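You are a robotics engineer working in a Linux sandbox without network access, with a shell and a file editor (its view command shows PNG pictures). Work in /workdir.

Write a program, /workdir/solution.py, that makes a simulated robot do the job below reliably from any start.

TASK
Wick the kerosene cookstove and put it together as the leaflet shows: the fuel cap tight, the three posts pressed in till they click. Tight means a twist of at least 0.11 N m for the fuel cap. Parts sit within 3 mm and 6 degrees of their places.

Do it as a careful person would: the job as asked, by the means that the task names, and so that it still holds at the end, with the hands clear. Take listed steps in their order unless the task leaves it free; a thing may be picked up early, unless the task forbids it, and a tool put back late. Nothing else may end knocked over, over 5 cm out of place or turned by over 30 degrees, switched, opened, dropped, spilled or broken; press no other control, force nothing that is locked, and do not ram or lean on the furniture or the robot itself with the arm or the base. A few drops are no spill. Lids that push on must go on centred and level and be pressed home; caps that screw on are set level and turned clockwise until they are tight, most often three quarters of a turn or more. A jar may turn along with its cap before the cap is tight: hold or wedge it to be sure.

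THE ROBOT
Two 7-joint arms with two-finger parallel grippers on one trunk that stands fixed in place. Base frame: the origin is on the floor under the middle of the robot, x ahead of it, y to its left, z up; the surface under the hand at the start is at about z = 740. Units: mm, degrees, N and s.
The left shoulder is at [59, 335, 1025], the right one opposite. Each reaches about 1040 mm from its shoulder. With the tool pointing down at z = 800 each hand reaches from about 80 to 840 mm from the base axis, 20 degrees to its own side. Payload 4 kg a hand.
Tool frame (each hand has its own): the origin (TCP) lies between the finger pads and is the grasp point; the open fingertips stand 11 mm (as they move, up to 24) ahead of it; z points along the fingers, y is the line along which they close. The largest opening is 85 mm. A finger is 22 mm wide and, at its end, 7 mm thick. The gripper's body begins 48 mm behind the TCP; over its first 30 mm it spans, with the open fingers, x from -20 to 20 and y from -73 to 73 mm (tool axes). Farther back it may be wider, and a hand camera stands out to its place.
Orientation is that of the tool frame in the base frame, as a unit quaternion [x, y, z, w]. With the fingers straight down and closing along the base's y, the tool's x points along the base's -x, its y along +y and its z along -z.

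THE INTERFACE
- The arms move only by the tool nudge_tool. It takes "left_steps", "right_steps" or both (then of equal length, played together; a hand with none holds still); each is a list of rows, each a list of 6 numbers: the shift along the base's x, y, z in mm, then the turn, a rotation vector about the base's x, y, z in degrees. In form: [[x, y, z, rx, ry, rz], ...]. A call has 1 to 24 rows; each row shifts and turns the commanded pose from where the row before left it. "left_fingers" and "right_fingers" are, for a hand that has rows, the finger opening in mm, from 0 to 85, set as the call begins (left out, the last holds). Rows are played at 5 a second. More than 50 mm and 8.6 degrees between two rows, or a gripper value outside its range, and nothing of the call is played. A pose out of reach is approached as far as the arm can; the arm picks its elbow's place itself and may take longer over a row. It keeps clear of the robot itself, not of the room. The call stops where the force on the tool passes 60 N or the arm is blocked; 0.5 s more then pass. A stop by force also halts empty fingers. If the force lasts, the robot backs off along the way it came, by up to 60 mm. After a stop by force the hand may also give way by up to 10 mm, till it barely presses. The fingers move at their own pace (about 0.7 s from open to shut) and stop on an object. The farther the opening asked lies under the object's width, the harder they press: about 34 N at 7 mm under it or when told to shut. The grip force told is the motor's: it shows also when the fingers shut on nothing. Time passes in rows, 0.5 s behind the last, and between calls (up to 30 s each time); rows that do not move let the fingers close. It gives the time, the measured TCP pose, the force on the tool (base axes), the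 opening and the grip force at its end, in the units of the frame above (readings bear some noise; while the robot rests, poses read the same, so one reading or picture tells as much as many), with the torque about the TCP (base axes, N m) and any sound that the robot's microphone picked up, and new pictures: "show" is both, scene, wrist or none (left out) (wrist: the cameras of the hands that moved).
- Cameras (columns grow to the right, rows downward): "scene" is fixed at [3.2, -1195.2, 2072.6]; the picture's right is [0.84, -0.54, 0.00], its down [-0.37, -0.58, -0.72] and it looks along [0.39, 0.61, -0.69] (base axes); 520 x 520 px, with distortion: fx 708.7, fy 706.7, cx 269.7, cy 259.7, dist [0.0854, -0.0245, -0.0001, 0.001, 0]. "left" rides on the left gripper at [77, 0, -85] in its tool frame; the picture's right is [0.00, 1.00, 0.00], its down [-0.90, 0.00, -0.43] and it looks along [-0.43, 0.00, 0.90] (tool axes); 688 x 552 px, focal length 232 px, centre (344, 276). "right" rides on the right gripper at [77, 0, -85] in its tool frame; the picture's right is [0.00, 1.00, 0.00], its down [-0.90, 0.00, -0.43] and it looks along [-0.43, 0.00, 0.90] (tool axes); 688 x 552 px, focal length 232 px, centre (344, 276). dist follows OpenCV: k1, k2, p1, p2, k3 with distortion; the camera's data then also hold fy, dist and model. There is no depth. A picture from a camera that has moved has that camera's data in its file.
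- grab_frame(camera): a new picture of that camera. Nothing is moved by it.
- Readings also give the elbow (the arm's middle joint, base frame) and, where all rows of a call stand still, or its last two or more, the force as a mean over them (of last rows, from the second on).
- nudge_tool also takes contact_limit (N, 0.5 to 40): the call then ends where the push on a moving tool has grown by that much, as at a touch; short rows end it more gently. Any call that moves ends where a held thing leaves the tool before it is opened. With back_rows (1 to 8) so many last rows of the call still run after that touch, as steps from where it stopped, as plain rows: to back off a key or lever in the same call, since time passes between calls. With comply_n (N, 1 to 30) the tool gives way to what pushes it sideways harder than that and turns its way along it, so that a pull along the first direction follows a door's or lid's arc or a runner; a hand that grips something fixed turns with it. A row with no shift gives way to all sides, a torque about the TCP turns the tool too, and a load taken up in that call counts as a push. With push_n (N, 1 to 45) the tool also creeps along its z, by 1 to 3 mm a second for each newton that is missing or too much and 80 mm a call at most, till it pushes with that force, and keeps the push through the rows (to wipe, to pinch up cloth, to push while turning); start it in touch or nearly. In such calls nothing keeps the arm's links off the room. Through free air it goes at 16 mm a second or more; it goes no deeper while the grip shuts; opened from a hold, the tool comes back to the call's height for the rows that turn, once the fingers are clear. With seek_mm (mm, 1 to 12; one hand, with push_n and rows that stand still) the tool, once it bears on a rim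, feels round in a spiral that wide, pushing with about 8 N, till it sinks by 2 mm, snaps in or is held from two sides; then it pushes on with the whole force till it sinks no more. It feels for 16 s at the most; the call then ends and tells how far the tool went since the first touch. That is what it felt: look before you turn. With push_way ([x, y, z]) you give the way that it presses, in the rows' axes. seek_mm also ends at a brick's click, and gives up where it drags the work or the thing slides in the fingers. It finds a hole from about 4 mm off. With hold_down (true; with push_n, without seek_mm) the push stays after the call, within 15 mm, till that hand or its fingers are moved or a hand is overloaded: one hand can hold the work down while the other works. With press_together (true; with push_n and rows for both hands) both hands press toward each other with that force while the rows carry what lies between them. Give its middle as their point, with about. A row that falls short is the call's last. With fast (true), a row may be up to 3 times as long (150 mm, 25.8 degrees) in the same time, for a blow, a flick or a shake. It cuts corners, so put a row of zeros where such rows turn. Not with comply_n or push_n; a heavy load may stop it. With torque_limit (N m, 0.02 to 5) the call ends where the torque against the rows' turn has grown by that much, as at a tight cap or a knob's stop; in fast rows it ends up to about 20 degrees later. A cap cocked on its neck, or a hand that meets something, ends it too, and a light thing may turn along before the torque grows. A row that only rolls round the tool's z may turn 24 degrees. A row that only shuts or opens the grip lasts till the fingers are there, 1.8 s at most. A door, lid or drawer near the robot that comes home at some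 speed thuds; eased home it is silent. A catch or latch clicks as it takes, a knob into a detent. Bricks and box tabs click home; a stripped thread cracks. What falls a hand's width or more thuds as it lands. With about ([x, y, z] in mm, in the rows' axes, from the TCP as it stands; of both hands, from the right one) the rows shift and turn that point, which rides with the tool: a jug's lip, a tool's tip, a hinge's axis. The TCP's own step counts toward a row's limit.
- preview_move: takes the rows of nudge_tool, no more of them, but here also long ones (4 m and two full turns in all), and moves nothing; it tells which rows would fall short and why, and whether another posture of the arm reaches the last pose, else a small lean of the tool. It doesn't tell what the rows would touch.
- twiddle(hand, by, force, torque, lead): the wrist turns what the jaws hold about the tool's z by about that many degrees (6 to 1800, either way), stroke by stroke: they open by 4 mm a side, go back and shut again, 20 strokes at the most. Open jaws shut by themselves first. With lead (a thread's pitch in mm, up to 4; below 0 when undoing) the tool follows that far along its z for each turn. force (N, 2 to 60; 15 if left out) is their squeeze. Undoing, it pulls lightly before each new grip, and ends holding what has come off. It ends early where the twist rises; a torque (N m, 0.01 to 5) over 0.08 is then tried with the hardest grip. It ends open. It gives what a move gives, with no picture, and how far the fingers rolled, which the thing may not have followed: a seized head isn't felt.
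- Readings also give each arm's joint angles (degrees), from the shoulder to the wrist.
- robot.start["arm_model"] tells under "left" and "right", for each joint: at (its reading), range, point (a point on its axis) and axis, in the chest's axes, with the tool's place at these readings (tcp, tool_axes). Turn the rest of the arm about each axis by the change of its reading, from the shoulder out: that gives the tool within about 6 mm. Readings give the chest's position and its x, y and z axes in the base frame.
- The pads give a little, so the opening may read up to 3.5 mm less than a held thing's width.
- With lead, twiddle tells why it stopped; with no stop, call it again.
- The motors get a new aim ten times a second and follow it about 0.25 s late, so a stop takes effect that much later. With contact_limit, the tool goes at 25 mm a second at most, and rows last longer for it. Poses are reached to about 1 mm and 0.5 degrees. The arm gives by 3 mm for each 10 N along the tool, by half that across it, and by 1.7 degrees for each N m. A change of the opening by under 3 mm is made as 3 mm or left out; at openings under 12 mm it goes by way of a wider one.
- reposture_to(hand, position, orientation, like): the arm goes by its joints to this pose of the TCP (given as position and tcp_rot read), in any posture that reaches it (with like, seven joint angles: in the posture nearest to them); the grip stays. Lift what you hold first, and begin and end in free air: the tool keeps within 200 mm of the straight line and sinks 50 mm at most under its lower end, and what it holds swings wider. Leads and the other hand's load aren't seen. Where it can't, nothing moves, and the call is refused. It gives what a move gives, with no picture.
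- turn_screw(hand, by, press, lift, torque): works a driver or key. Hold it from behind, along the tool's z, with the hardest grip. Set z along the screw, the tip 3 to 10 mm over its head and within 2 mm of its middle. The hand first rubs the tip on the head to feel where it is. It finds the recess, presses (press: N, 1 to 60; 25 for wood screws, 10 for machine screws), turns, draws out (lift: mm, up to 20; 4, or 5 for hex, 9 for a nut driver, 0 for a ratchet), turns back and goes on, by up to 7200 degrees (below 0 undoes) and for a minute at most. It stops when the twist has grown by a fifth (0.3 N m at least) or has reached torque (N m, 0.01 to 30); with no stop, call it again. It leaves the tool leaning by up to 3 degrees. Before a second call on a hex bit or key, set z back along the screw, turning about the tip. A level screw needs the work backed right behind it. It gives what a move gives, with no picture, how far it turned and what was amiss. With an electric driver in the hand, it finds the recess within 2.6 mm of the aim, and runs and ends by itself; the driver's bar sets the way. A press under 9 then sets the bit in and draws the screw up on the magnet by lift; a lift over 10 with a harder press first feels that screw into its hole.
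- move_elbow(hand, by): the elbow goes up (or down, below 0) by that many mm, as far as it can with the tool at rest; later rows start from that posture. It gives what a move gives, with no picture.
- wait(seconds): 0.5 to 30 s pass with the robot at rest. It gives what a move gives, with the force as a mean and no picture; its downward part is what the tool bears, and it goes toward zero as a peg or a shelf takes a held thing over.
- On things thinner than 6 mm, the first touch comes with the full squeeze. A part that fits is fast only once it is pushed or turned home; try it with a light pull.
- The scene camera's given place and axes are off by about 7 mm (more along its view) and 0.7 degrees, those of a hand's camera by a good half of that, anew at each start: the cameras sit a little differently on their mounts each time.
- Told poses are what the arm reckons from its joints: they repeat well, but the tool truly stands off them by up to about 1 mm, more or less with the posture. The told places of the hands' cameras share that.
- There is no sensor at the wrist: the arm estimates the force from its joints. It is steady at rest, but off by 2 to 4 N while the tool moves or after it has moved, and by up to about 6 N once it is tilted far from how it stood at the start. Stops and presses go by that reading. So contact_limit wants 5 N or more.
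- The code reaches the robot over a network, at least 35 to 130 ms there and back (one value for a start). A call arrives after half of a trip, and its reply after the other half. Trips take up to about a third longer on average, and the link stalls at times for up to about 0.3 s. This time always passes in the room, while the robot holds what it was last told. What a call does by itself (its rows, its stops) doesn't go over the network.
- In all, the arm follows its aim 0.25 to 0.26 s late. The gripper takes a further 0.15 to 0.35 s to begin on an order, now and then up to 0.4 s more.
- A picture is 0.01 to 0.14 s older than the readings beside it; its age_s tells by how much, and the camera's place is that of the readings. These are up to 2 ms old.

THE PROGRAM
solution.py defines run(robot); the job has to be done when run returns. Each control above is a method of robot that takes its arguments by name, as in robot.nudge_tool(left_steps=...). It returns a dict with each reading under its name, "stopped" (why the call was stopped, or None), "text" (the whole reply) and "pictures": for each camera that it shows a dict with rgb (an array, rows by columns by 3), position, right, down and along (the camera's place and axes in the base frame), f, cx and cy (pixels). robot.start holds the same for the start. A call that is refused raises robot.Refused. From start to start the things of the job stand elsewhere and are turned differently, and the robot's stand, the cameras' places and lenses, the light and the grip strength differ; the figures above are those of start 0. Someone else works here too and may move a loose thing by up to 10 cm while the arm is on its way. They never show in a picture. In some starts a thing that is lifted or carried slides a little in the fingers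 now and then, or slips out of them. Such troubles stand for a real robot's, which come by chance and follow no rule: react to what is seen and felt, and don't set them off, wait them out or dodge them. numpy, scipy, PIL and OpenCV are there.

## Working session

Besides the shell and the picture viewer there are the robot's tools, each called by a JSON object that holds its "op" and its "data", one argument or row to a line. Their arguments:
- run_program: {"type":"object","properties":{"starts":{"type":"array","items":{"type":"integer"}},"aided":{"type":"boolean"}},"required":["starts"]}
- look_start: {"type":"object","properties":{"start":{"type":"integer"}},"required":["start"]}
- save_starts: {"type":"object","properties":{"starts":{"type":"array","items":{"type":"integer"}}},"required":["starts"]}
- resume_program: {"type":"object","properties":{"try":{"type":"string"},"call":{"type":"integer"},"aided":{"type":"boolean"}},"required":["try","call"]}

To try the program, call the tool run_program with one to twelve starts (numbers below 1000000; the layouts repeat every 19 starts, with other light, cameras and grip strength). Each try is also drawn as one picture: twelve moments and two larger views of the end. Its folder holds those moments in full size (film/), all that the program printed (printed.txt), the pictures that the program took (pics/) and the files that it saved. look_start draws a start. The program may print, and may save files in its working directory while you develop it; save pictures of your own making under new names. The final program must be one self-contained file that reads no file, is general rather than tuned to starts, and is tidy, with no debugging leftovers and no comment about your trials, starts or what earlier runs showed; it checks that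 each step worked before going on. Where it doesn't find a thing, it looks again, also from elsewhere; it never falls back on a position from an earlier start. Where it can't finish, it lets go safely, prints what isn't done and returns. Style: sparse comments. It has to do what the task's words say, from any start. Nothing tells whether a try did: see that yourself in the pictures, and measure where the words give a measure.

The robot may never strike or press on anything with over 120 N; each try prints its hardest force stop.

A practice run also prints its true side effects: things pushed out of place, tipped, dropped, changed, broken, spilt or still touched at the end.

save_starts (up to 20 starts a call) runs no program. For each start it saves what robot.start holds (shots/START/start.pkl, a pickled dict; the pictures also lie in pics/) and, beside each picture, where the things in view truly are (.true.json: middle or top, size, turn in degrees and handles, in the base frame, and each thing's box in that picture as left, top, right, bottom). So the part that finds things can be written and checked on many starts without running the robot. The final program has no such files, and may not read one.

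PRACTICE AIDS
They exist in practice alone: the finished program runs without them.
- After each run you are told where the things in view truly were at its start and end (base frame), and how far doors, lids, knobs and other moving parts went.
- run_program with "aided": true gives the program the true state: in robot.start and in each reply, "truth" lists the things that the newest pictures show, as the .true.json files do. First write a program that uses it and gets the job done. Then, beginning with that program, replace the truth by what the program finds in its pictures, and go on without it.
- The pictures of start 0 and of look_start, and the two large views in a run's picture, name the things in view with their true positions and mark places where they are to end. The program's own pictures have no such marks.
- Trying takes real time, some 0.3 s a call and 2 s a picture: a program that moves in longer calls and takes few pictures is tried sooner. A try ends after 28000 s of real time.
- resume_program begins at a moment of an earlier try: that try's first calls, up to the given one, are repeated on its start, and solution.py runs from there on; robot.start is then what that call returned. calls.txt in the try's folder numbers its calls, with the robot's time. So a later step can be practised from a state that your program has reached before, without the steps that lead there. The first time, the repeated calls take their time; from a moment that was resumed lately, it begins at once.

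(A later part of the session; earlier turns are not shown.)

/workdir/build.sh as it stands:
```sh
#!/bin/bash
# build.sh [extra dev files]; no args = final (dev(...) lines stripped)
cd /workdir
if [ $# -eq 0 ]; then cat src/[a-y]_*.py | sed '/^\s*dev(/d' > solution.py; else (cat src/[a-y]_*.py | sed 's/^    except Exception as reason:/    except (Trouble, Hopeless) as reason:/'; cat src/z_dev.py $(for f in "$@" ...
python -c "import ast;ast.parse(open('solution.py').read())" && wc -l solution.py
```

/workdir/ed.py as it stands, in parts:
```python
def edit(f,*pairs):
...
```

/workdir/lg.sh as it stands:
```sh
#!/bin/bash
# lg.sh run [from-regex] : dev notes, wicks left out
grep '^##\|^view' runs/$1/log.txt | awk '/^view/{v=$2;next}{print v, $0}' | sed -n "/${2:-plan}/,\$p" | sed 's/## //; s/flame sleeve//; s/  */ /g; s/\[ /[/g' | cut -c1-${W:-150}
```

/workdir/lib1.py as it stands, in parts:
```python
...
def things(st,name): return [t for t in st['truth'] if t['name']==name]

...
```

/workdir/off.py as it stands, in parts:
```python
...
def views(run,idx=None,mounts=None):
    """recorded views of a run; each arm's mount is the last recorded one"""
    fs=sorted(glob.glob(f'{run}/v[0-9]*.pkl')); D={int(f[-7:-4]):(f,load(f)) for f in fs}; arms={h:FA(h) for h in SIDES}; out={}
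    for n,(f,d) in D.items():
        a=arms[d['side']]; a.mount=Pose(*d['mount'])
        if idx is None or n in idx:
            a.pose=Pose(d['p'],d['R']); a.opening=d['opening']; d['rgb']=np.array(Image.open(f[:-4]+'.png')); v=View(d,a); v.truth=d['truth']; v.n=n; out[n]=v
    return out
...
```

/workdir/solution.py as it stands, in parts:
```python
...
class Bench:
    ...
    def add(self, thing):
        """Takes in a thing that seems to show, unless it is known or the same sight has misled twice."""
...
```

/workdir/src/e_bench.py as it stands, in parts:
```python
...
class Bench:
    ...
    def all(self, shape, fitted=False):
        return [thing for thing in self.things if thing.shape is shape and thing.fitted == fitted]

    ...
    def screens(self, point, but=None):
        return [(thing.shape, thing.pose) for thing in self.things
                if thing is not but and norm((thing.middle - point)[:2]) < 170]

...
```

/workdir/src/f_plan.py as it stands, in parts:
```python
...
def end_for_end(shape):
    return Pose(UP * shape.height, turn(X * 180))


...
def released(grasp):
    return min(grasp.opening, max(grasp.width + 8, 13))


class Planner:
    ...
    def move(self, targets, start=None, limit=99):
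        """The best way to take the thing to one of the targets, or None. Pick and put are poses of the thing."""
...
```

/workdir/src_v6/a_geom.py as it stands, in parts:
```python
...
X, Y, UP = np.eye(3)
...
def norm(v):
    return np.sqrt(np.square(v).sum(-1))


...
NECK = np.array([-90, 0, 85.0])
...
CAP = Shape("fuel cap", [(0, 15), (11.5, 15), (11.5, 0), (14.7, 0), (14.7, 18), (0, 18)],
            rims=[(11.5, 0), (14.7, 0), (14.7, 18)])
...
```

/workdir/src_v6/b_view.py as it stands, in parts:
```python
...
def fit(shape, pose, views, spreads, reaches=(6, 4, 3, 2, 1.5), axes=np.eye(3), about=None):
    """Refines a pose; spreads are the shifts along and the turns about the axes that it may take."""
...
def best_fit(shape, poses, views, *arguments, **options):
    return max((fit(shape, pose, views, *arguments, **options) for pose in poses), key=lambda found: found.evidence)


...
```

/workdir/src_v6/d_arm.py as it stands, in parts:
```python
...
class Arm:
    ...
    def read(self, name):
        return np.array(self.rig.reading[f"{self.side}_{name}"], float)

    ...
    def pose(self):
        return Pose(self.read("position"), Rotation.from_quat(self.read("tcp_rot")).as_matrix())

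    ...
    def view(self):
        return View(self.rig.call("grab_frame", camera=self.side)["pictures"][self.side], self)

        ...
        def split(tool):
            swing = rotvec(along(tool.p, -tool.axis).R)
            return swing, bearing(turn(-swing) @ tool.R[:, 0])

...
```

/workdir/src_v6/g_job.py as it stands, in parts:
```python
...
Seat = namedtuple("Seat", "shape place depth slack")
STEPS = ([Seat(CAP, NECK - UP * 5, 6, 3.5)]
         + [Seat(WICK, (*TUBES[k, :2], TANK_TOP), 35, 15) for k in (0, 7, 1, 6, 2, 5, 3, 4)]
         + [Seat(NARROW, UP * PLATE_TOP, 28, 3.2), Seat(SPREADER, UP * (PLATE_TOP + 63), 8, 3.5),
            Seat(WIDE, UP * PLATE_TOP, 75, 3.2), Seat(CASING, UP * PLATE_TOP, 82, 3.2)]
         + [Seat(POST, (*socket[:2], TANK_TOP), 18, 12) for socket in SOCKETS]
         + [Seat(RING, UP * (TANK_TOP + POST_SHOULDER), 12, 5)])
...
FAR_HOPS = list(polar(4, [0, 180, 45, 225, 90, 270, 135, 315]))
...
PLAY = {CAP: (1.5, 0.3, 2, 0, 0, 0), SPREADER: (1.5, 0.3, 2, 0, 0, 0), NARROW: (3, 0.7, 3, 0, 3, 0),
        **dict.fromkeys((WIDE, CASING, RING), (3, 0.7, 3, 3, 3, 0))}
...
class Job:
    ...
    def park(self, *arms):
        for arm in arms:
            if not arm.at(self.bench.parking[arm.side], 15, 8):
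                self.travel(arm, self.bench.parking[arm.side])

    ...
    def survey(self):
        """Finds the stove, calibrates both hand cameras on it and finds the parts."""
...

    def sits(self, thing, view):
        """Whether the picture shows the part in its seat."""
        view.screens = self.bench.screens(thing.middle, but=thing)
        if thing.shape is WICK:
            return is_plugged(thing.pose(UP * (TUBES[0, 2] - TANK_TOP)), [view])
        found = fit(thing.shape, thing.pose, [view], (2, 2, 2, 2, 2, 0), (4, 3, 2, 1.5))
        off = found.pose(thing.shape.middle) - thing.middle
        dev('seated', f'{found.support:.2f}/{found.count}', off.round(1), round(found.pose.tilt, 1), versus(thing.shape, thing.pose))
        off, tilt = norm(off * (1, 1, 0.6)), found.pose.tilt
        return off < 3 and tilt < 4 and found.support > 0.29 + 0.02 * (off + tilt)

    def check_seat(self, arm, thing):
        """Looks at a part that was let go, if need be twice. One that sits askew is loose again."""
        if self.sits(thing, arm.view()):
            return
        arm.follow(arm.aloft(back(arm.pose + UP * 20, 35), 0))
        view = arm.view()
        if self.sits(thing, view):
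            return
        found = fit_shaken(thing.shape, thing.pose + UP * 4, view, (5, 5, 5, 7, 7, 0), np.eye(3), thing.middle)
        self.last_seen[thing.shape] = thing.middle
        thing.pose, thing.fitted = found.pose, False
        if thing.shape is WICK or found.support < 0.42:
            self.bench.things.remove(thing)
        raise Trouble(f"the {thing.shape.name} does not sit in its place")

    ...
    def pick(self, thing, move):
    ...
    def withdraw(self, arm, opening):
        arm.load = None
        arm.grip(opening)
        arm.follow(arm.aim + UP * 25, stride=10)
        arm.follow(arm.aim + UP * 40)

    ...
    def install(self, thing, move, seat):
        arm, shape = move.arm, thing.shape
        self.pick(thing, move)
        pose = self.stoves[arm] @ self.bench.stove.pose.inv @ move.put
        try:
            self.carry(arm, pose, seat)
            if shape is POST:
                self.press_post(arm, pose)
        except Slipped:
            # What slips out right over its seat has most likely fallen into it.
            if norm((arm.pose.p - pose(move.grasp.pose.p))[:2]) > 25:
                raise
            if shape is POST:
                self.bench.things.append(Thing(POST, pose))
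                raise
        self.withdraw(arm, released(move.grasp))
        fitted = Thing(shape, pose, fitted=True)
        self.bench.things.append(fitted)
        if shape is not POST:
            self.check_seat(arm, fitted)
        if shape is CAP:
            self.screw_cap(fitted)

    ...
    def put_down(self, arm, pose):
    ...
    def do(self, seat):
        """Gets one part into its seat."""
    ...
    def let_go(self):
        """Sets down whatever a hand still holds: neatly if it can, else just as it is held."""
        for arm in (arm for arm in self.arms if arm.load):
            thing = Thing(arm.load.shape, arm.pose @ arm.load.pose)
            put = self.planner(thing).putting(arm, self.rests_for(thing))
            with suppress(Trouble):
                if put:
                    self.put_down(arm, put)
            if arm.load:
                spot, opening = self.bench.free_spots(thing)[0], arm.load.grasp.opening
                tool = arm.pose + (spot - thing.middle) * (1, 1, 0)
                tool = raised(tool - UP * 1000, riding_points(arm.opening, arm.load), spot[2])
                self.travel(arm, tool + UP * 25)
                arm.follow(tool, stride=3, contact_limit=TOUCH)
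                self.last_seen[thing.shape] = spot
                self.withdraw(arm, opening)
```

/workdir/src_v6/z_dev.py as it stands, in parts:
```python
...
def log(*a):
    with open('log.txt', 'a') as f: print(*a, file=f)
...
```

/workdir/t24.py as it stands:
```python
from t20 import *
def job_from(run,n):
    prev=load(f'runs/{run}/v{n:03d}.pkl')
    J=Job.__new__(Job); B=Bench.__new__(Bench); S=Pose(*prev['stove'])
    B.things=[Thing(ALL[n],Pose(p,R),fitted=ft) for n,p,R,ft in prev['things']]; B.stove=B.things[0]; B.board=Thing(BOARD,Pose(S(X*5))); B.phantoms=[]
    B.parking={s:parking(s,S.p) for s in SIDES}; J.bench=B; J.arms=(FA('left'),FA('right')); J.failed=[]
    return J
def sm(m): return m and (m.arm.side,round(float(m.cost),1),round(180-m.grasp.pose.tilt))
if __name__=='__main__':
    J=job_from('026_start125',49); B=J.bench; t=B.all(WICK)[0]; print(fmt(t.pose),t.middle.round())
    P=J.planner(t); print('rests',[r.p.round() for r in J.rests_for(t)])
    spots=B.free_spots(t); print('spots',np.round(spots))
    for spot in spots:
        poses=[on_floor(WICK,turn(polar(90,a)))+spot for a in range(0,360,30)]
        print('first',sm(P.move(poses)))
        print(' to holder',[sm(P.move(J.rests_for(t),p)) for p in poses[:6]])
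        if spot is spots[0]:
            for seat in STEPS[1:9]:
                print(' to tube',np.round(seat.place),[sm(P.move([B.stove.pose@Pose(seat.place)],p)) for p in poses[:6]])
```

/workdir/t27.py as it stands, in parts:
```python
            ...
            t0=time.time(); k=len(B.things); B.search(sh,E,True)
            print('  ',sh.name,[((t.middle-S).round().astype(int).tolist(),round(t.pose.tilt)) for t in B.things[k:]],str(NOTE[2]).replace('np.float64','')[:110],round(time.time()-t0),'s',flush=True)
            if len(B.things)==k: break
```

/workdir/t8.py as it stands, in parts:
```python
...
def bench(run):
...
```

```bash
cd /workdir && python dr.py '032_*' | cut -c1-130; for s in 15 17; do echo == $s; W=140 ./lg.sh 032_start$s DROP | sed 's/np.float64//g' | grep -v 'stove \|nominal\|twists' | sed '/plan narrow/,$d' | awk '/lower/{n++; if(n>3)next} !/lower/{n=0} {print}' | head -24; done; echo == 2;  W=140 ./lg.sh 032_start2 'plan burner' | head -12
```

```text
032_start15
   20 fuel cap [-120 -274 161 ] -> [-334, -83, 3]/90 | s0.66 per P:fue sea P:nar
   29 narrow [ 1 0 160 ] -> [0, 0, 125]/0 | sea P:fla
   31 flame spreader [ 82 -177 192 ] -> [98, -219, 14]/145 | s0.28 per s0.18 per s0.31 per
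   112 wide [ -4 -204 189 ] -> [3, -220, 41]/0 | s per P:wid sea P:bur
   120 burner casing [ 49 -92 200 ] -> [126, -198, 57]/90 | s0.65 per P:bur- s0.64 per P:bur-
   150 stove post [ 56 -19 197 ] -> [129, -48, 41]/129 [-110, -220, 68]/0 | s0.27 per s0.28 per s0.25 per
   169 stove post [-110 -218 104 ] -> [129, -48, 41]/129 [-110, -220, 68]/0 | P:sto P:sto P:sto s0.28 per s0.3
032_start17
   20 fuel cap [-150 -207 161 ] -> [-149, -206, 9]/0 | s0.76 P:fue sea sea s0.74 P:fue
   47 narrow [ -0 0 137 ] -> [0, 0, 125]/0 | sea P:fla
   49 flame spreader [-147 -299 196 ] -> [-171, -286, 7]/20 | s0.68 per P:fla sea P:wid
   57 wide [ -68 -406 177 ] -> [-50, -424, 37]/11 | s0.67 per P:wid sea P:bur
   65 burner casing [ 51 -97 203 ] -> [16, -187, 58]/90 | s0.82 P:bur sea P:sto
   73 stove post [-110 -160 210 ] -> [-109, -160, 68]/0 [-110, -220, 68]/0 | P:sto
   78 stove post [-111 -159 41 ] -> [-110, -160, 68]/0 [-110, -220, 68]/0 | P:sto P:sto P:sto P:pot
   89 pot ring [ 59 261 55 ] -> [61, 259, 12]/0 | s0.66 per P:pot sea
032_start2
   26 narrow [ -70 -359 161 ] -> [-52, -371, 35]/0 | s0.61 per P:nar sea P:fla
   34 flame spreader [ 1 -1 185 ] -> [0, -1, 165]/0 | sea P:wid
   36 wide [ 146 -336 97 ] -> [142, -353, 41]/0 | s0.7 P:wid sea P:bur
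   45 burner casing [ -6 -6 185 ] -> [4, 5, 140]/3 | sea P:sto
   47 stove post [ -84 -138 210 ] -> [-41, -202, 7]/90 [-110, -221, 68]/0 | s0.6 per P:sto
   52 stove post [ 57 -28 210 ] -> [-41, -202, 7]/90 [137, -98, 7]/90 | s0.52 per P:sto P:sto- P:sto- s0.17
032_start5
   20 fuel cap [-66 -62 162 ] -> [-65, -62, 69]/0 | s per P:fue sea P:nar sea
   32 flame spreader [-105 -404 99 ] -> [-106, -393, 12]/0 | s0.69 per P:fla sea P:wid
   40 wide [ 127 -374 203 ] -> [113, -385, 41]/0 | s0.67 per P:wid sea P:bur
   48 burner casing [ 103 -196 144 ] -> [97, -192, 47]/0 | s0.73 P:bur sea P:sto
   56 stove post [-35 -85 211 ] -> [-12, -178, 7]/90 [-110, -220, 68]/0 | s0.66 per P:sto
   61 stove post [-111 -220 210 ] -> [-12, -178, 7]/90 [-110, -221, 68]/0 | P:sto P:sto P:sto P:pot
   72 pot ring [ 9 30 223 ] -> [1, 33, 202]/5 | s0.2 per P:pot sea
032_start7
   20 fuel cap [-137 -121 167 ] -> [-121, -136, 16]/129 | s0.56 per P:fue- det P:fue sea
   31 narrow [ -11 -253 162 ] -> [8, -226, 35]/0 | s0.55 per P:nar sea P:fla
   39 flame spreader [-111 -292 184 ] -> [-110, -329, 12]/0 | s0.65 per P:fla sea P:wid
   47 wide [ 147 -347 167 ] -> [137, -365, 41]/0 | s0.65 per P:wid sea P:bur
   55 burner casing [ 102 -194 76 ] -> [99, -192, 47]/0 | s0.71 P:bur s0.73 P:bur sea P:sto
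   68 stove post [ -75 -131 210 ] -> [-127, -136, 7]/90 [-110, -220, 68]/0 | s0.67 per P:sto
   73 stove post [ -57 -152 209 ] -> [-127, -136, 7]/90 [-54, -153, 68]/0 | s0.53 per P:sto P:sto P:sto P:pot
   84 pot ring [105 327 144 ] -> [104, 325, 12]/0 | s0.53 per P:pot sea
032_start8
   20 fuel cap [ -42 -301 161 ] -> [-40, -301, 9]/0 | s0.7 per P:fue sea P:nar
   29 narrow [-97 38 169 ] -> [-330, 312, -724]/90 | s0.21 per s0.35 per s0.14 per
== 15
20 DROP fuel cap [-120. -274. 161.]
24 search fuel cap [0.66 0.66 0.66 0.43]
24 perch fuel cap []
24 plan fuel cap ('right', 2.5, 58) [388.8 -49.7 754.5] ax[0.398 0.917 0. ] yaw-23.5
25 again fuel cap 0.59 [-0.8 -1.5 0. ] err[0.7 -0. -0.5] tilt 90.0/90
26 fit 0.38/30 err[-0.5 0.5 -0.3] tilt 0.1/179
26 lower fuel cap [0. 0. 0.] [0.2 0.4 4.5]
26 lower fuel cap [2. 0. 0.] [-1.9 0.8 4.5]
26 lower fuel cap [-2. 0. 0.] [2.3 -0.7 4.8]
27 seated 0.33/40 [-0.7 -0.5 0.1] 0.5 err[0.2 -0.8 -5. ] tilt 0.0/180
28 cap 0.31 [0.1 0. -2.7] err[0.5 -1.8 -14.7] tilt 0.0/180
== 17
20 DROP fuel cap [-150. -207. 161.]
24 search fuel cap [0.76 0.76 0.76 0.76]
24 plan fuel cap ('right', 2.5, 45) [575.3 -215.4 752. ] ax[0. 0. 1.] yaw0.0
25 again fuel cap 0.62 [-0.4 -0.2 0. ] err[-1.1 0.4 0. ] tilt 0.0/0
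26 fit 0.73/26 err[-2.3 0.8 -0.1] tilt 0.2/0
26 lower fuel cap [0. 0. 0.] [0.8 0.5 5.2]
26 lower fuel cap [2. 0. 0.] [1.5 -1.8 2.2]
27 seated 0.13/42 [0.4 0.3 0.4] 0.1 err[91.9 147.3 86. ] tilt 0.0/90
28 seated 0.13/42 [0.8 0.7 0.3] 0.1 err[91.9 147.3 86. ] tilt 0.0/90
32 search fuel cap [0.74 0.74 0.74 0.74]
32 plan fuel cap ('left', 2.2, 40) [550.5 -156.1 753.8] ax[-0.98 -0.132 0.147] yaw3.8
33 again fuel cap 0.54 [-0.1 -0.2 -0.1] err[-1.4 -0.5 0.1] tilt 81.0/90
34 fit 0.65/17 err[0.6 1.4 3.7] tilt 0.3/171
34 lower fuel cap [0. 0. 0.] [-0.2 -0.3 9.9]
34 lower fuel cap [2. 0. 0.] [-2.1 -0.4 10.2]
34 lower fuel cap [-2. 0. 0.] [1.7 0.5 9.7]
35 fit 0.68/17 err[-0. 0.4 3.4] tilt 0.1/174
35 lower fuel cap [0. 0. 0.] [0.7 0.7 5.4]
35 plan fuel cap ('left', 0.4, 15) [509. -89.4 740. ] ax[0. 0. 1.] yaw-105.0
36 again fuel cap 0.41 [-0.1 -0.6 0. ] -
37 fit 0.35/28 err[0.2 0.9 1.3] tilt 0.5/178
37 lower fuel cap [0. 0. 0.] [0.1 -0.9 4.9]
37 lower fuel cap [2. 0. 0.] [-1.9 0.6 5. ]
37 lower fuel cap [-2. 0. 0.] [2.1 -0.7 5.1]
== 2
43 plan burner casing ('right', 1.4, 32) [828.5 -203.9 751.4] ax[0.001 -0.003 1. ] yaw-0.0
44 again burner casing 0.69 [-0.2 -0.2 0. ] err[0.4 0.7 -0.4] tilt 0.2/0
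45 load burner casing nominal err[4.6 3.8 4.6] tilt 0.2/5
45 fit 0.69/68 err[0.2 0.8 -0.6] tilt 4.5/5
45 stove 0.69/27 [-0.5 0.1 0. ]
45 DROP burner casing [-6. -6. 185.]
46 seated 0.41/53 [-0.9 -1.8 -0.3] 1.4 err[-3.7 -5.2 -2.9] tilt 0.0/3
46 plan stove post ('right', 2.5, 40) [615.2 -169.2 752. ] ax[0. 0. 1.] yaw0.0
47 again post in its holder 0.44 [-0.9 0.2 0. ] err[-0.7 1. 0. ] tilt 0.0/0
47 DROP stove post [-84. -138. 210.]
51 search stove post [0.6 0.6 0.5 0.42 0.23 0.21 0.21 0.19]
51 perch stove post [(np.float64(0.3), 140, [63, -11, 188], 90), (np.float64(0.29), 140, [68, -2, 178], 92), (np.float64(0.28), 142, [63, -1
```

```bash
cd /workdir && cat > t32.py <<'E'
import glob,re,numpy as np
H=[];C=[];N=[]
for f in sorted(glob.glob('runs/01[4-9]*/log.txt')+glob.glob('runs/02[1-6]*/log.txt')):
    L=[l for l in open(f) if l.startswith('## ')]
    low=[float(re.findall(r'[-\d.]+',l)[-1]) for l in L if l.startswith('## lower fuel cap')]
    cap=[l for l in L if l.startswith('## cap')]
    if low and cap: H.append(low[-1]); N.append(len(low)); C.append(float(cap[0].split()[2]))
print(sorted(H)); print(np.bincount(N)); print(sorted(C))
E
python t32.py; cat t22.py | head -12; cat > t33.py <<'E'
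from t24 import *
import sys,re
def seated_views(run):
    v=0;out=[]
    for l in open(run+'/log.txt'):
        if l.startswith('view'): v=int(l.split()[1])
        if l.startswith('## seated'): out.append(v)
    return out
def chk(run,n):
    V=views(run,[n])[n]; B=job_from(run[5:],n).bench; t=B.things[-1]
    if t.shape not in PLAY: return
    V.screens=B.screens(t.middle,but=t)
    a=fit(t.shape,t.pose,[V],(2,2,2,2,2,0),(4,3,2,1.5))
    b=best_fit(t.shape,[t.pose+1.5*h+UP*3 for h in FAR_HOPS],[V],(2,2,2,2,2,0),(4,3,2,1.5))
    d=lambda f:(round(f.support,2),f.count,round(float(norm((f.pose(t.shape.middle)-t.middle)*(1,1,.6))),1),round(f.pose.tilt,1))
    return t.shape.name,d(a),d(b)
print(chk('runs/032_start2',46))
for run in sorted(glob.glob('runs/02[1-6]*')):
    try:
        for n in seated_views(run):
            r=chk(run,n)
            if r and r[2][0]>r[1][0]-.0 and (r[2][2]>2.9 or r[2][3]>3.9): print(run[5:],n,r)
            if r: pass
    except Exception as e: print(run,'err',e)
E
timeout 560 python t33.py | sed 's/np.float64//g'
```

```text
from t20 import *
def state(run,n):
    d=load(f'{run}/v{n:03d}.pkl'); J=Job.__new__(Job); B=Bench.__new__(Bench); S=Pose(*d['stove'])
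    B.things=[Thing(ALL[n],Pose(p,R),fitted=ft) for n,p,R,ft in d['things']]; B.stove=B.things[0]; B.board=Thing(BOARD,Pose(S(X*5))); B.phantoms=[]
    B.parking={s:parking(s,S.p) for s in SIDES}; J.bench=B; J.arms=(FA('left'),FA('right')); J.failed=[]
    return J
if __name__=='__main__':
  for a in sys.argv[1:]:
    run,n,nm=a.split(':'); run='runs/'+run; n=int(n); sh=globals()[nm]; V=list(views(run,range(n,n+4)).values()); B=state(run,n).bench; S=B.stove.pose.p
    mid=np.mean([v.tool.p for v in V],0); t0=time.time(); E=EdgeMap(V,mid[:2]-260,mid[:2]+260)
    tr={tuple((np.array(t['centre'])-S).round().astype(int).tolist()):t['tilt'] for v in V for t in v.truth if t['name']==sh.name}
    f=B.sightings(sh,1,E); print(a,tr,NOTE[2],[((p(sh.middle)-S).round().astype(int).tolist(),round(p.tilt)) for p,_ in f],round(time.time()-t0))
('burner casing', ((0.41), 53, 2.0, (1.4)), ((0.48), 75, 5.9, (1.8)))
026_start120 29 ('fuel cap', ((0.63), 41, 1.4, (0.4)), ((0.64), 40, 3.5, (0.6)))
026_start82 24 ('fuel cap', ((0.52), 42, 1.8, (0.7)), ((0.61), 42, 5.7, (1.9)))Traceback (most recent call last):
  File "/workdir/t32.py", line 7, in <module>
    if low and cap: H.append(low[-1]); N.append(len(low)); C.append(float(cap[0].split()[2]))
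                                                                    ~~~~~^^^^^^^^^^^^^^^^^^^
ValueError: could not convert string to float: 'True'
```

```bash
cd /workdir && sed -i "s/cap=\[l for l in L if l.startswith('## cap')\]/cap=[l for l in L if re.match(r'## cap \\\\d',l)]/" t32.py && python t32.py; cat > t34.py <<'E'
exec(open('t33.py').read().split("print(chk(")[0])
import collections
D=collections.defaultdict(list)
for run in sorted(glob.glob('runs/02[1-6]*')):
    for n in seated_views(run):
        r=chk(run,n)
        if r: D[r[0]].append((r[1][0],r[2][0]-r[1][0] if r[2][2]>2.9 or r[2][3]>3.9 else -1))
for k,v in D.items(): v=np.array(v); print(k,len(v),'support',np.percentile(v[:,0],[0,10,50]).round(2),'wrong-minus-right, worst',np.sort(v[:,1])[-3:].round(2))
E
timeout 560 python t34.py
```

```text
[-2.5, -2.2, -1.8, -1.3, -1.1, -1.0, -1.0, -1.0, -1.0, -0.8, -0.8, -0.8, -0.8, -0.7, -0.7, -0.7, -0.7, -0.6, -0.5, -0.5, -0.5, -0.4, -0.4, -0.4, -0.4, -0.3, -0.3, -0.2, -0.1, -0.1, 0.1, 0.4, 0.5]
[ 0 25  7  0  1]
[0.5, 0.51, 0.51, 0.53, 0.55, 0.56, 0.56, 0.57, 0.58, 0.58, 0.58, 0.58, 0.59, 0.59, 0.59, 0.59, 0.59, 0.59, 0.59, 0.6, 0.6, 0.6, 0.6, 0.6, 0.61, 0.61, 0.61, 0.61, 0.62, 0.63, 0.64, 0.64, 0.65]
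fuel cap 20 support [0.52 0.61 0.64] wrong-minus-right, worst [0.   0.01 0.09]
narrow flame sleeve 18 support [0.55 0.64 0.68] wrong-minus-right, worst [-0.29 -0.27 -0.18]
flame spreader 18 support [0.5  0.56 0.6 ] wrong-minus-right, worst [-0.06 -0.06 -0.04]
wide flame sleeve 18 support [0.62 0.65 0.72] wrong-minus-right, worst [-0.09 -0.07 -0.03]
burner casing 17 support [0.49 0.51 0.61] wrong-minus-right, worst [-0.02 -0.02  0.  ]
pot ring 17 support [0.53 0.56 0.61] wrong-minus-right, worst [-0.27 -0.14 -0.12]
```

```bash
cd /workdir && python - <<'E'
from ed import edit
edit('g_job.py',
('Seat(CAP, NECK - UP * 5, 6, 3.5)','Seat(CAP, NECK - UP * 5, 6, 1.8)'),
('def sits(self, thing, view):','def sits(self, thing, view, fallen):'),
('found.support > 0.29 + 0.02 * (off + tilt)','found.support > (0.41 if fallen else 0.29) + 0.02 * (off + tilt)'),
('def check_seat(self, arm, thing):','def check_seat(self, arm, thing, fallen):'),
('if self.sits(thing, arm.view()):','if self.sits(thing, arm.view(), fallen):'),
('if self.sits(thing, view):','if self.sits(thing, view, fallen):'),
('''        arm, shape = move.arm, thing.shape
        self.pick(thing, move)
''','''        arm, shape, fallen = move.arm, thing.shape, False
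        self.pick(thing, move)
'''),
('''                raise
        self.withdraw(arm, released(move.grasp))
''','''                raise
            fallen = True
        self.withdraw(arm, released(move.grasp))
'''),
('self.check_seat(arm, fitted)','self.check_seat(arm, fitted, fallen)'),
('''                    self.put_down(arm, put)
''','''                    self.put_down(arm, put)
                    # A cap that would not go on may be upside down, so it has to be found afresh.
                    if thing.shape is CAP:
                        self.bench.things.remove(*self.bench.all(CAP))
'''))
E
cat > x_flip.py <<'E'


def run(robot):
    job = Job(robot); job.survey()
    cap = job.bench.all(CAP)[0]; cap.pose = cap.pose @ end_for_end(CAP); print('belief now', round(cap.pose.tilt))
    try: job.do(STEPS[0])
    except Hopeless as e: print('HOPELESS', e)
    job.let_go(); job.park(*job.arms)
E
./build.sh x_flip.py
```

```text
1793 solution.py
```

{"op": "run_program", "data": {
  "starts": [3,6,4],
  "aided": true
}}

```text
start 3: the program ran to its end; ended at 445 s after 271 calls; force stops 0; side effects: none; picture: runs/033_start3/film.png
truly, at the start (base frame, mm): cotton wick middle [545.0, 55.0, 781.0], turned -90.0 degrees; cotton wick middle [545.0, 103.0, 781.0], turned -90.0 degrees; cotton wick middle [545.0, 151.0, 781.0], turned -90.0 degrees; cotton wick middle [545.0, 199.0, 781.0], turned -90.0 degrees; cotton wick middle [497.0, 55.0, 781.0], turned -90.0 degrees; cotton wick middle [497.0, 103.0, 781.0], turned -90.0 degrees; cotton wick middle [497.0, 151.0, 781.0], turned -90.0 degrees; cotton wick middle [497.0, 199.0, 781.0], turned -90.0 degrees; narrow flame sleeve middle [482.0, -464.0, 787.0], turned 114.0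 degrees; flame spreader middle [571.0, -401.0, 764.0], turned -180.0 degrees; wide flame sleeve middle [774.0, -443.0, 793.0], turned -101.0 degrees; burner casing middle [728.0, -305.0, 799.0], turned -90.0 degrees; pot ring middle [685.0, 150.0, 764.0], turned -90.0 degrees; fuel cap middle [545.0, -556.0, 749.0], turned 100.0 degrees; stove post middle [515.0, -270.0, 820.0], turned -90.0 degrees; stove post middle [515.0, -330.0, 820.0], turned -90.0 degrees
truly, at the end (base frame, mm): cotton wick middle [545.0, 55.0, 781.0], turned -90.0 degrees; cotton wick middle [545.0, 103.0, 781.0], turned -90.0 degrees; cotton wick middle [545.0, 151.0, 781.0], turned -90.0 degrees; cotton wick middle [545.0, 199.0, 781.0], turned -90.0 degrees; cotton wick middle [497.0, 55.0, 781.0], turned -90.0 degrees; cotton wick middle [497.0, 103.0, 781.0], turned -90.0 degrees; cotton wick middle [497.0, 151.0, 781.0], turned -90.0 degrees; cotton wick middle [497.0, 199.0, 781.0], turned -90.0 degrees; narrow flame sleeve middle [482.0, -464.0, 787.0], turned 114.0 degrees; flame spreader middle [571.0, -401.0, 764.0], turned -180.0 degrees; wide flame sleeve middle [774.0, -443.0, 793.0], turned -101.0 degrees; burner casing middle [728.0, -305.0, 799.0], turned -90.0 degrees; pot ring middle [685.0, 150.0, 764.0], turned -90.0 degrees; fuel cap middle [535.0, -109.0, 834.0], turned 45.0 degrees; stove post middle [515.0, -270.0, 820.0], turned -90.0 degrees; stove post middle [515.0, -330.0, 820.0], turned -90.0 degrees
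belief now 0
the fuel cap does not go in; trying again
the fuel cap slipped out of the hand; trying again

start 6: the program ran to its end; ended at 450 s after 281 calls; force stops 0; side effects: none; picture: runs/033_start6/film.png
truly, at the start (base frame, mm): cotton wick middle [545.0, 155.0, 781.0], turned -90.0 degrees; cotton wick middle [545.0, 203.0, 781.0], turned -90.0 degrees; cotton wick middle [545.0, 251.0, 781.0], turned -90.0 degrees; cotton wick middle [545.0, 299.0, 781.0], turned -90.0 degrees; cotton wick middle [497.0, 155.0, 781.0], turned -90.0 degrees; cotton wick middle [497.0, 203.0, 781.0], turned -90.0 degrees; cotton wick middle [497.0, 251.0, 781.0], turned -90.0 degrees; cotton wick middle [497.0, 299.0, 781.0], turned -90.0 degrees; narrow flame sleeve middle [625.0, -258.0, 787.0], turned 0.0 degrees; flame spreader middle [557.0, -346.0, 764.0], turned 2.0 degrees; wide flame sleeve middle [766.0, -411.0, 789.0], turned 79.0 degrees; burner casing middle [728.0, -205.0, 799.0], turned -90.0 degrees; pot ring middle [685.0, 250.0, 764.0], turned -90.0 degrees; fuel cap middle [514.0, -457.0, 749.0], turned -7.0 degrees; stove post middle [515.0, -170.0, 820.0], turned -90.0 degrees; stove post middle [515.0, -230.0, 820.0], turned -90.0 degrees
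truly, at the end (base frame, mm): cotton wick middle [545.0, 155.0, 781.0], turned -90.0 degrees; cotton wick middle [545.0, 203.0, 781.0], turned -90.0 degrees; cotton wick middle [545.0, 251.0, 781.0], turned -90.0 degrees; cotton wick middle [545.0, 299.0, 781.0], turned -90.0 degrees; cotton wick middle [497.0, 155.0, 781.0], turned -90.0 degrees; cotton wick middle [497.0, 203.0, 781.0], turned -90.0 degrees; cotton wick middle [497.0, 251.0, 781.0], turned -90.0 degrees; cotton wick middle [497.0, 299.0, 781.0], turned -90.0 degrees; narrow flame sleeve middle [625.0, -258.0, 787.0], turned 0.0 degrees; flame spreader middle [557.0, -346.0, 764.0], turned 2.0 degrees; wide flame sleeve middle [766.0, -411.0, 789.0], turned 79.0 degrees; burner casing middle [728.0, -205.0, 799.0], turned -90.0 degrees; pot ring middle [685.0, 250.0, 764.0], turned -90.0 degrees; fuel cap middle [535.0, -10.0, 834.0], turned 153.0 degrees; stove post middle [515.0, -170.0, 820.0], turned -90.0 degrees; stove post middle [515.0, -230.0, 820.0], turned -90.0 degrees
belief now 0
the fuel cap does not go in; trying again

start 4: the program ran to its end; ended at 296 s after 172 calls; force stops 0; side effects: none; picture: runs/033_start4/film.png
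truly, at the start (base frame, mm): cotton wick middle [545.0, 155.0, 781.0], turned -90.0 degrees; cotton wick middle [545.0, 203.0, 781.0], turned -90.0 degrees; cotton wick middle [545.0, 251.0, 781.0], turned -90.0 degrees; cotton wick middle [545.0, 299.0, 781.0], turned -90.0 degrees; cotton wick middle [497.0, 155.0, 781.0], turned -90.0 degrees; cotton wick middle [497.0, 203.0, 781.0], turned -90.0 degrees; cotton wick middle [497.0, 251.0, 781.0], turned -90.0 degrees; cotton wick middle [497.0, 299.0, 781.0], turned -90.0 degrees; narrow flame sleeve middle [615.0, -190.0, 787.0], turned -90.0 degrees; flame spreader middle [458.0, -111.0, 760.0], turned 85.0 degrees; wide flame sleeve middle [801.0, -404.0, 788.0], turned 55.0 degrees; burner casing middle [728.0, -205.0, 799.0], turned -90.0 degrees; pot ring middle [670.0, 310.0, 764.0], turned -176.0 degrees; fuel cap middle [641.0, -354.0, 761.0], turned -26.0 degrees; stove post middle [515.0, -170.0, 820.0], turned -90.0 degrees; stove post middle [515.0, -230.0, 820.0], turned -90.0 degrees
truly, at the end (base frame, mm): cotton wick middle [545.0, 155.0, 781.0], turned -90.0 degrees; cotton wick middle [545.0, 203.0, 781.0], turned -90.0 degrees; cotton wick middle [545.0, 251.0, 781.0], turned -90.0 degrees; cotton wick middle [545.0, 299.0, 781.0], turned -90.0 degrees; cotton wick middle [497.0, 155.0, 781.0], turned -90.0 degrees; cotton wick middle [497.0, 203.0, 781.0], turned -90.0 degrees; cotton wick middle [497.0, 251.0, 781.0], turned -90.0 degrees; cotton wick middle [497.0, 299.0, 781.0], turned -90.0 degrees; narrow flame sleeve middle [615.0, -190.0, 787.0], turned -90.0 degrees; flame spreader middle [458.0, -111.0, 760.0], turned 85.0 degrees; wide flame sleeve middle [801.0, -404.0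, 788.0], turned 55.0 degrees; burner casing middle [728.0, -205.0, 799.0], turned -90.0 degrees; pot ring middle [670.0, 310.0, 764.0], turned -176.0 degrees; fuel cap middle [535.0, -10.0, 834.0], turned 154.0 degrees; stove post middle [515.0, -170.0, 820.0], turned -90.0 degrees; stove post middle [515.0, -230.0, 820.0], turned -90.0 degrees
belief now 180
the fuel cap is not where it was; trying again
```

```bash
cd /workdir && W=130 ./lg.sh 033_start3 | sed 's/np.float64//g' | grep -v 'lower\|stove \|nominal\|twists' | head -22; grep -n -i 'slip\|left the\|leaves' runs/033_start3/log.txt | cut -c1-330 | head -3; cp -r src src_v7; ./build.sh && awk 'length>120{print "long "FNR}' solution.py; grep -nE 'dev\(|versus|fmt\(|truth|pickle|open\(' solution.py; python - <<'E'
import ast,collections
s=open('/workdir/solution.py').read(); T=ast.parse(s); used=collections.Counter()
for n in ast.walk(T):
    if isinstance(n,ast.Name) and isinstance(n.ctx,ast.Load): used[n.id]+=1
    if isinstance(n,ast.Attribute) and isinstance(n.ctx,ast.Load): used[n.attr]+=1
D=set()
for n in ast.walk(T):
    if isinstance(n,(ast.FunctionDef,ast.ClassDef)): D.add(n.name)
    if isinstance(n,ast.Name) and isinstance(n.ctx,ast.Store): D.add(n.id)
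    if isinstance(n,ast.Attribute) and isinstance(n.ctx,ast.Store): D.add(n.attr)
    if isinstance(n,ast.alias): D.add((n.asname or n.name).split('.')[0])
print('unused',[d for d in D if not used[d] and not d.startswith('__') and d not in('_','run')])
E
```

```text
19 plan fuel cap ('right', 0.6, 0) [546.2 -558. 740. ] ax[0. 0. 1.] yaw0.0
20 again fuel cap 0.32 [-0.7 0.5 0. ] err[0.5 -1.5 0. ] tilt 0.0/180
21 fit 0.43/26 err[0.8 -0.2 1.5] tilt 0.1/180
22 fit 0.40/25 err[-0.1 -0.5 1.3] tilt 0.4/180
26 search fuel cap [0.58 0.57 0.57 0.57]
26 perch fuel cap []
26 plan fuel cap None [531.8 -569.5 758. ] ax[0. -0. -1.] yaw0.0
26 detour fuel cap right 6.6 [443.4 -570.3 754.7] ax[1. -0. 0.] yaw-71.6
27 again fuel cap 0.47 [0.7 -0.6 0. ] err[0.5 -1.2 0. ] tilt 180.0/180
31 search fuel cap [0.69 0.69 0.69 0.69]
31 perch fuel cap []
31 plan fuel cap ('right', 3.2, 58) [626.6 -565.4 754.5] ax[0.453 0.891 0. ] yaw-27.0
32 again fuel cap 0.52 [-1.3 0.8 0. ] err[-0.5 0.4 -0.5] tilt 90.0/90
33 fit 0.70/18 err[0.8 -0.3 -0.2] tilt 0.1/0
34 seated 0.52/42 [-1.5 0.4 -0.8] 0.5 err[0.4 -0.1 1. ] tilt 0.0/0
35 cap 0.53 [-0. 0.3 -1.3] err[0.4 -0.8 -1.3] tilt 0.0/0
347:164 nudge r 12  t 258.8 (3.7) [435.3, -570.6, 941.2] F [2.0, 1.0, 0.3] T [-0.29, 0.29, -0.25] o 19.9 q [-16, 16, 40, 123, -62, 41, -76] ['heard: thud', 'stopped in row 12 (right hand): the held thing left the tool; the commanded pose is now the measured one']
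1730 solution.py
unused []
```

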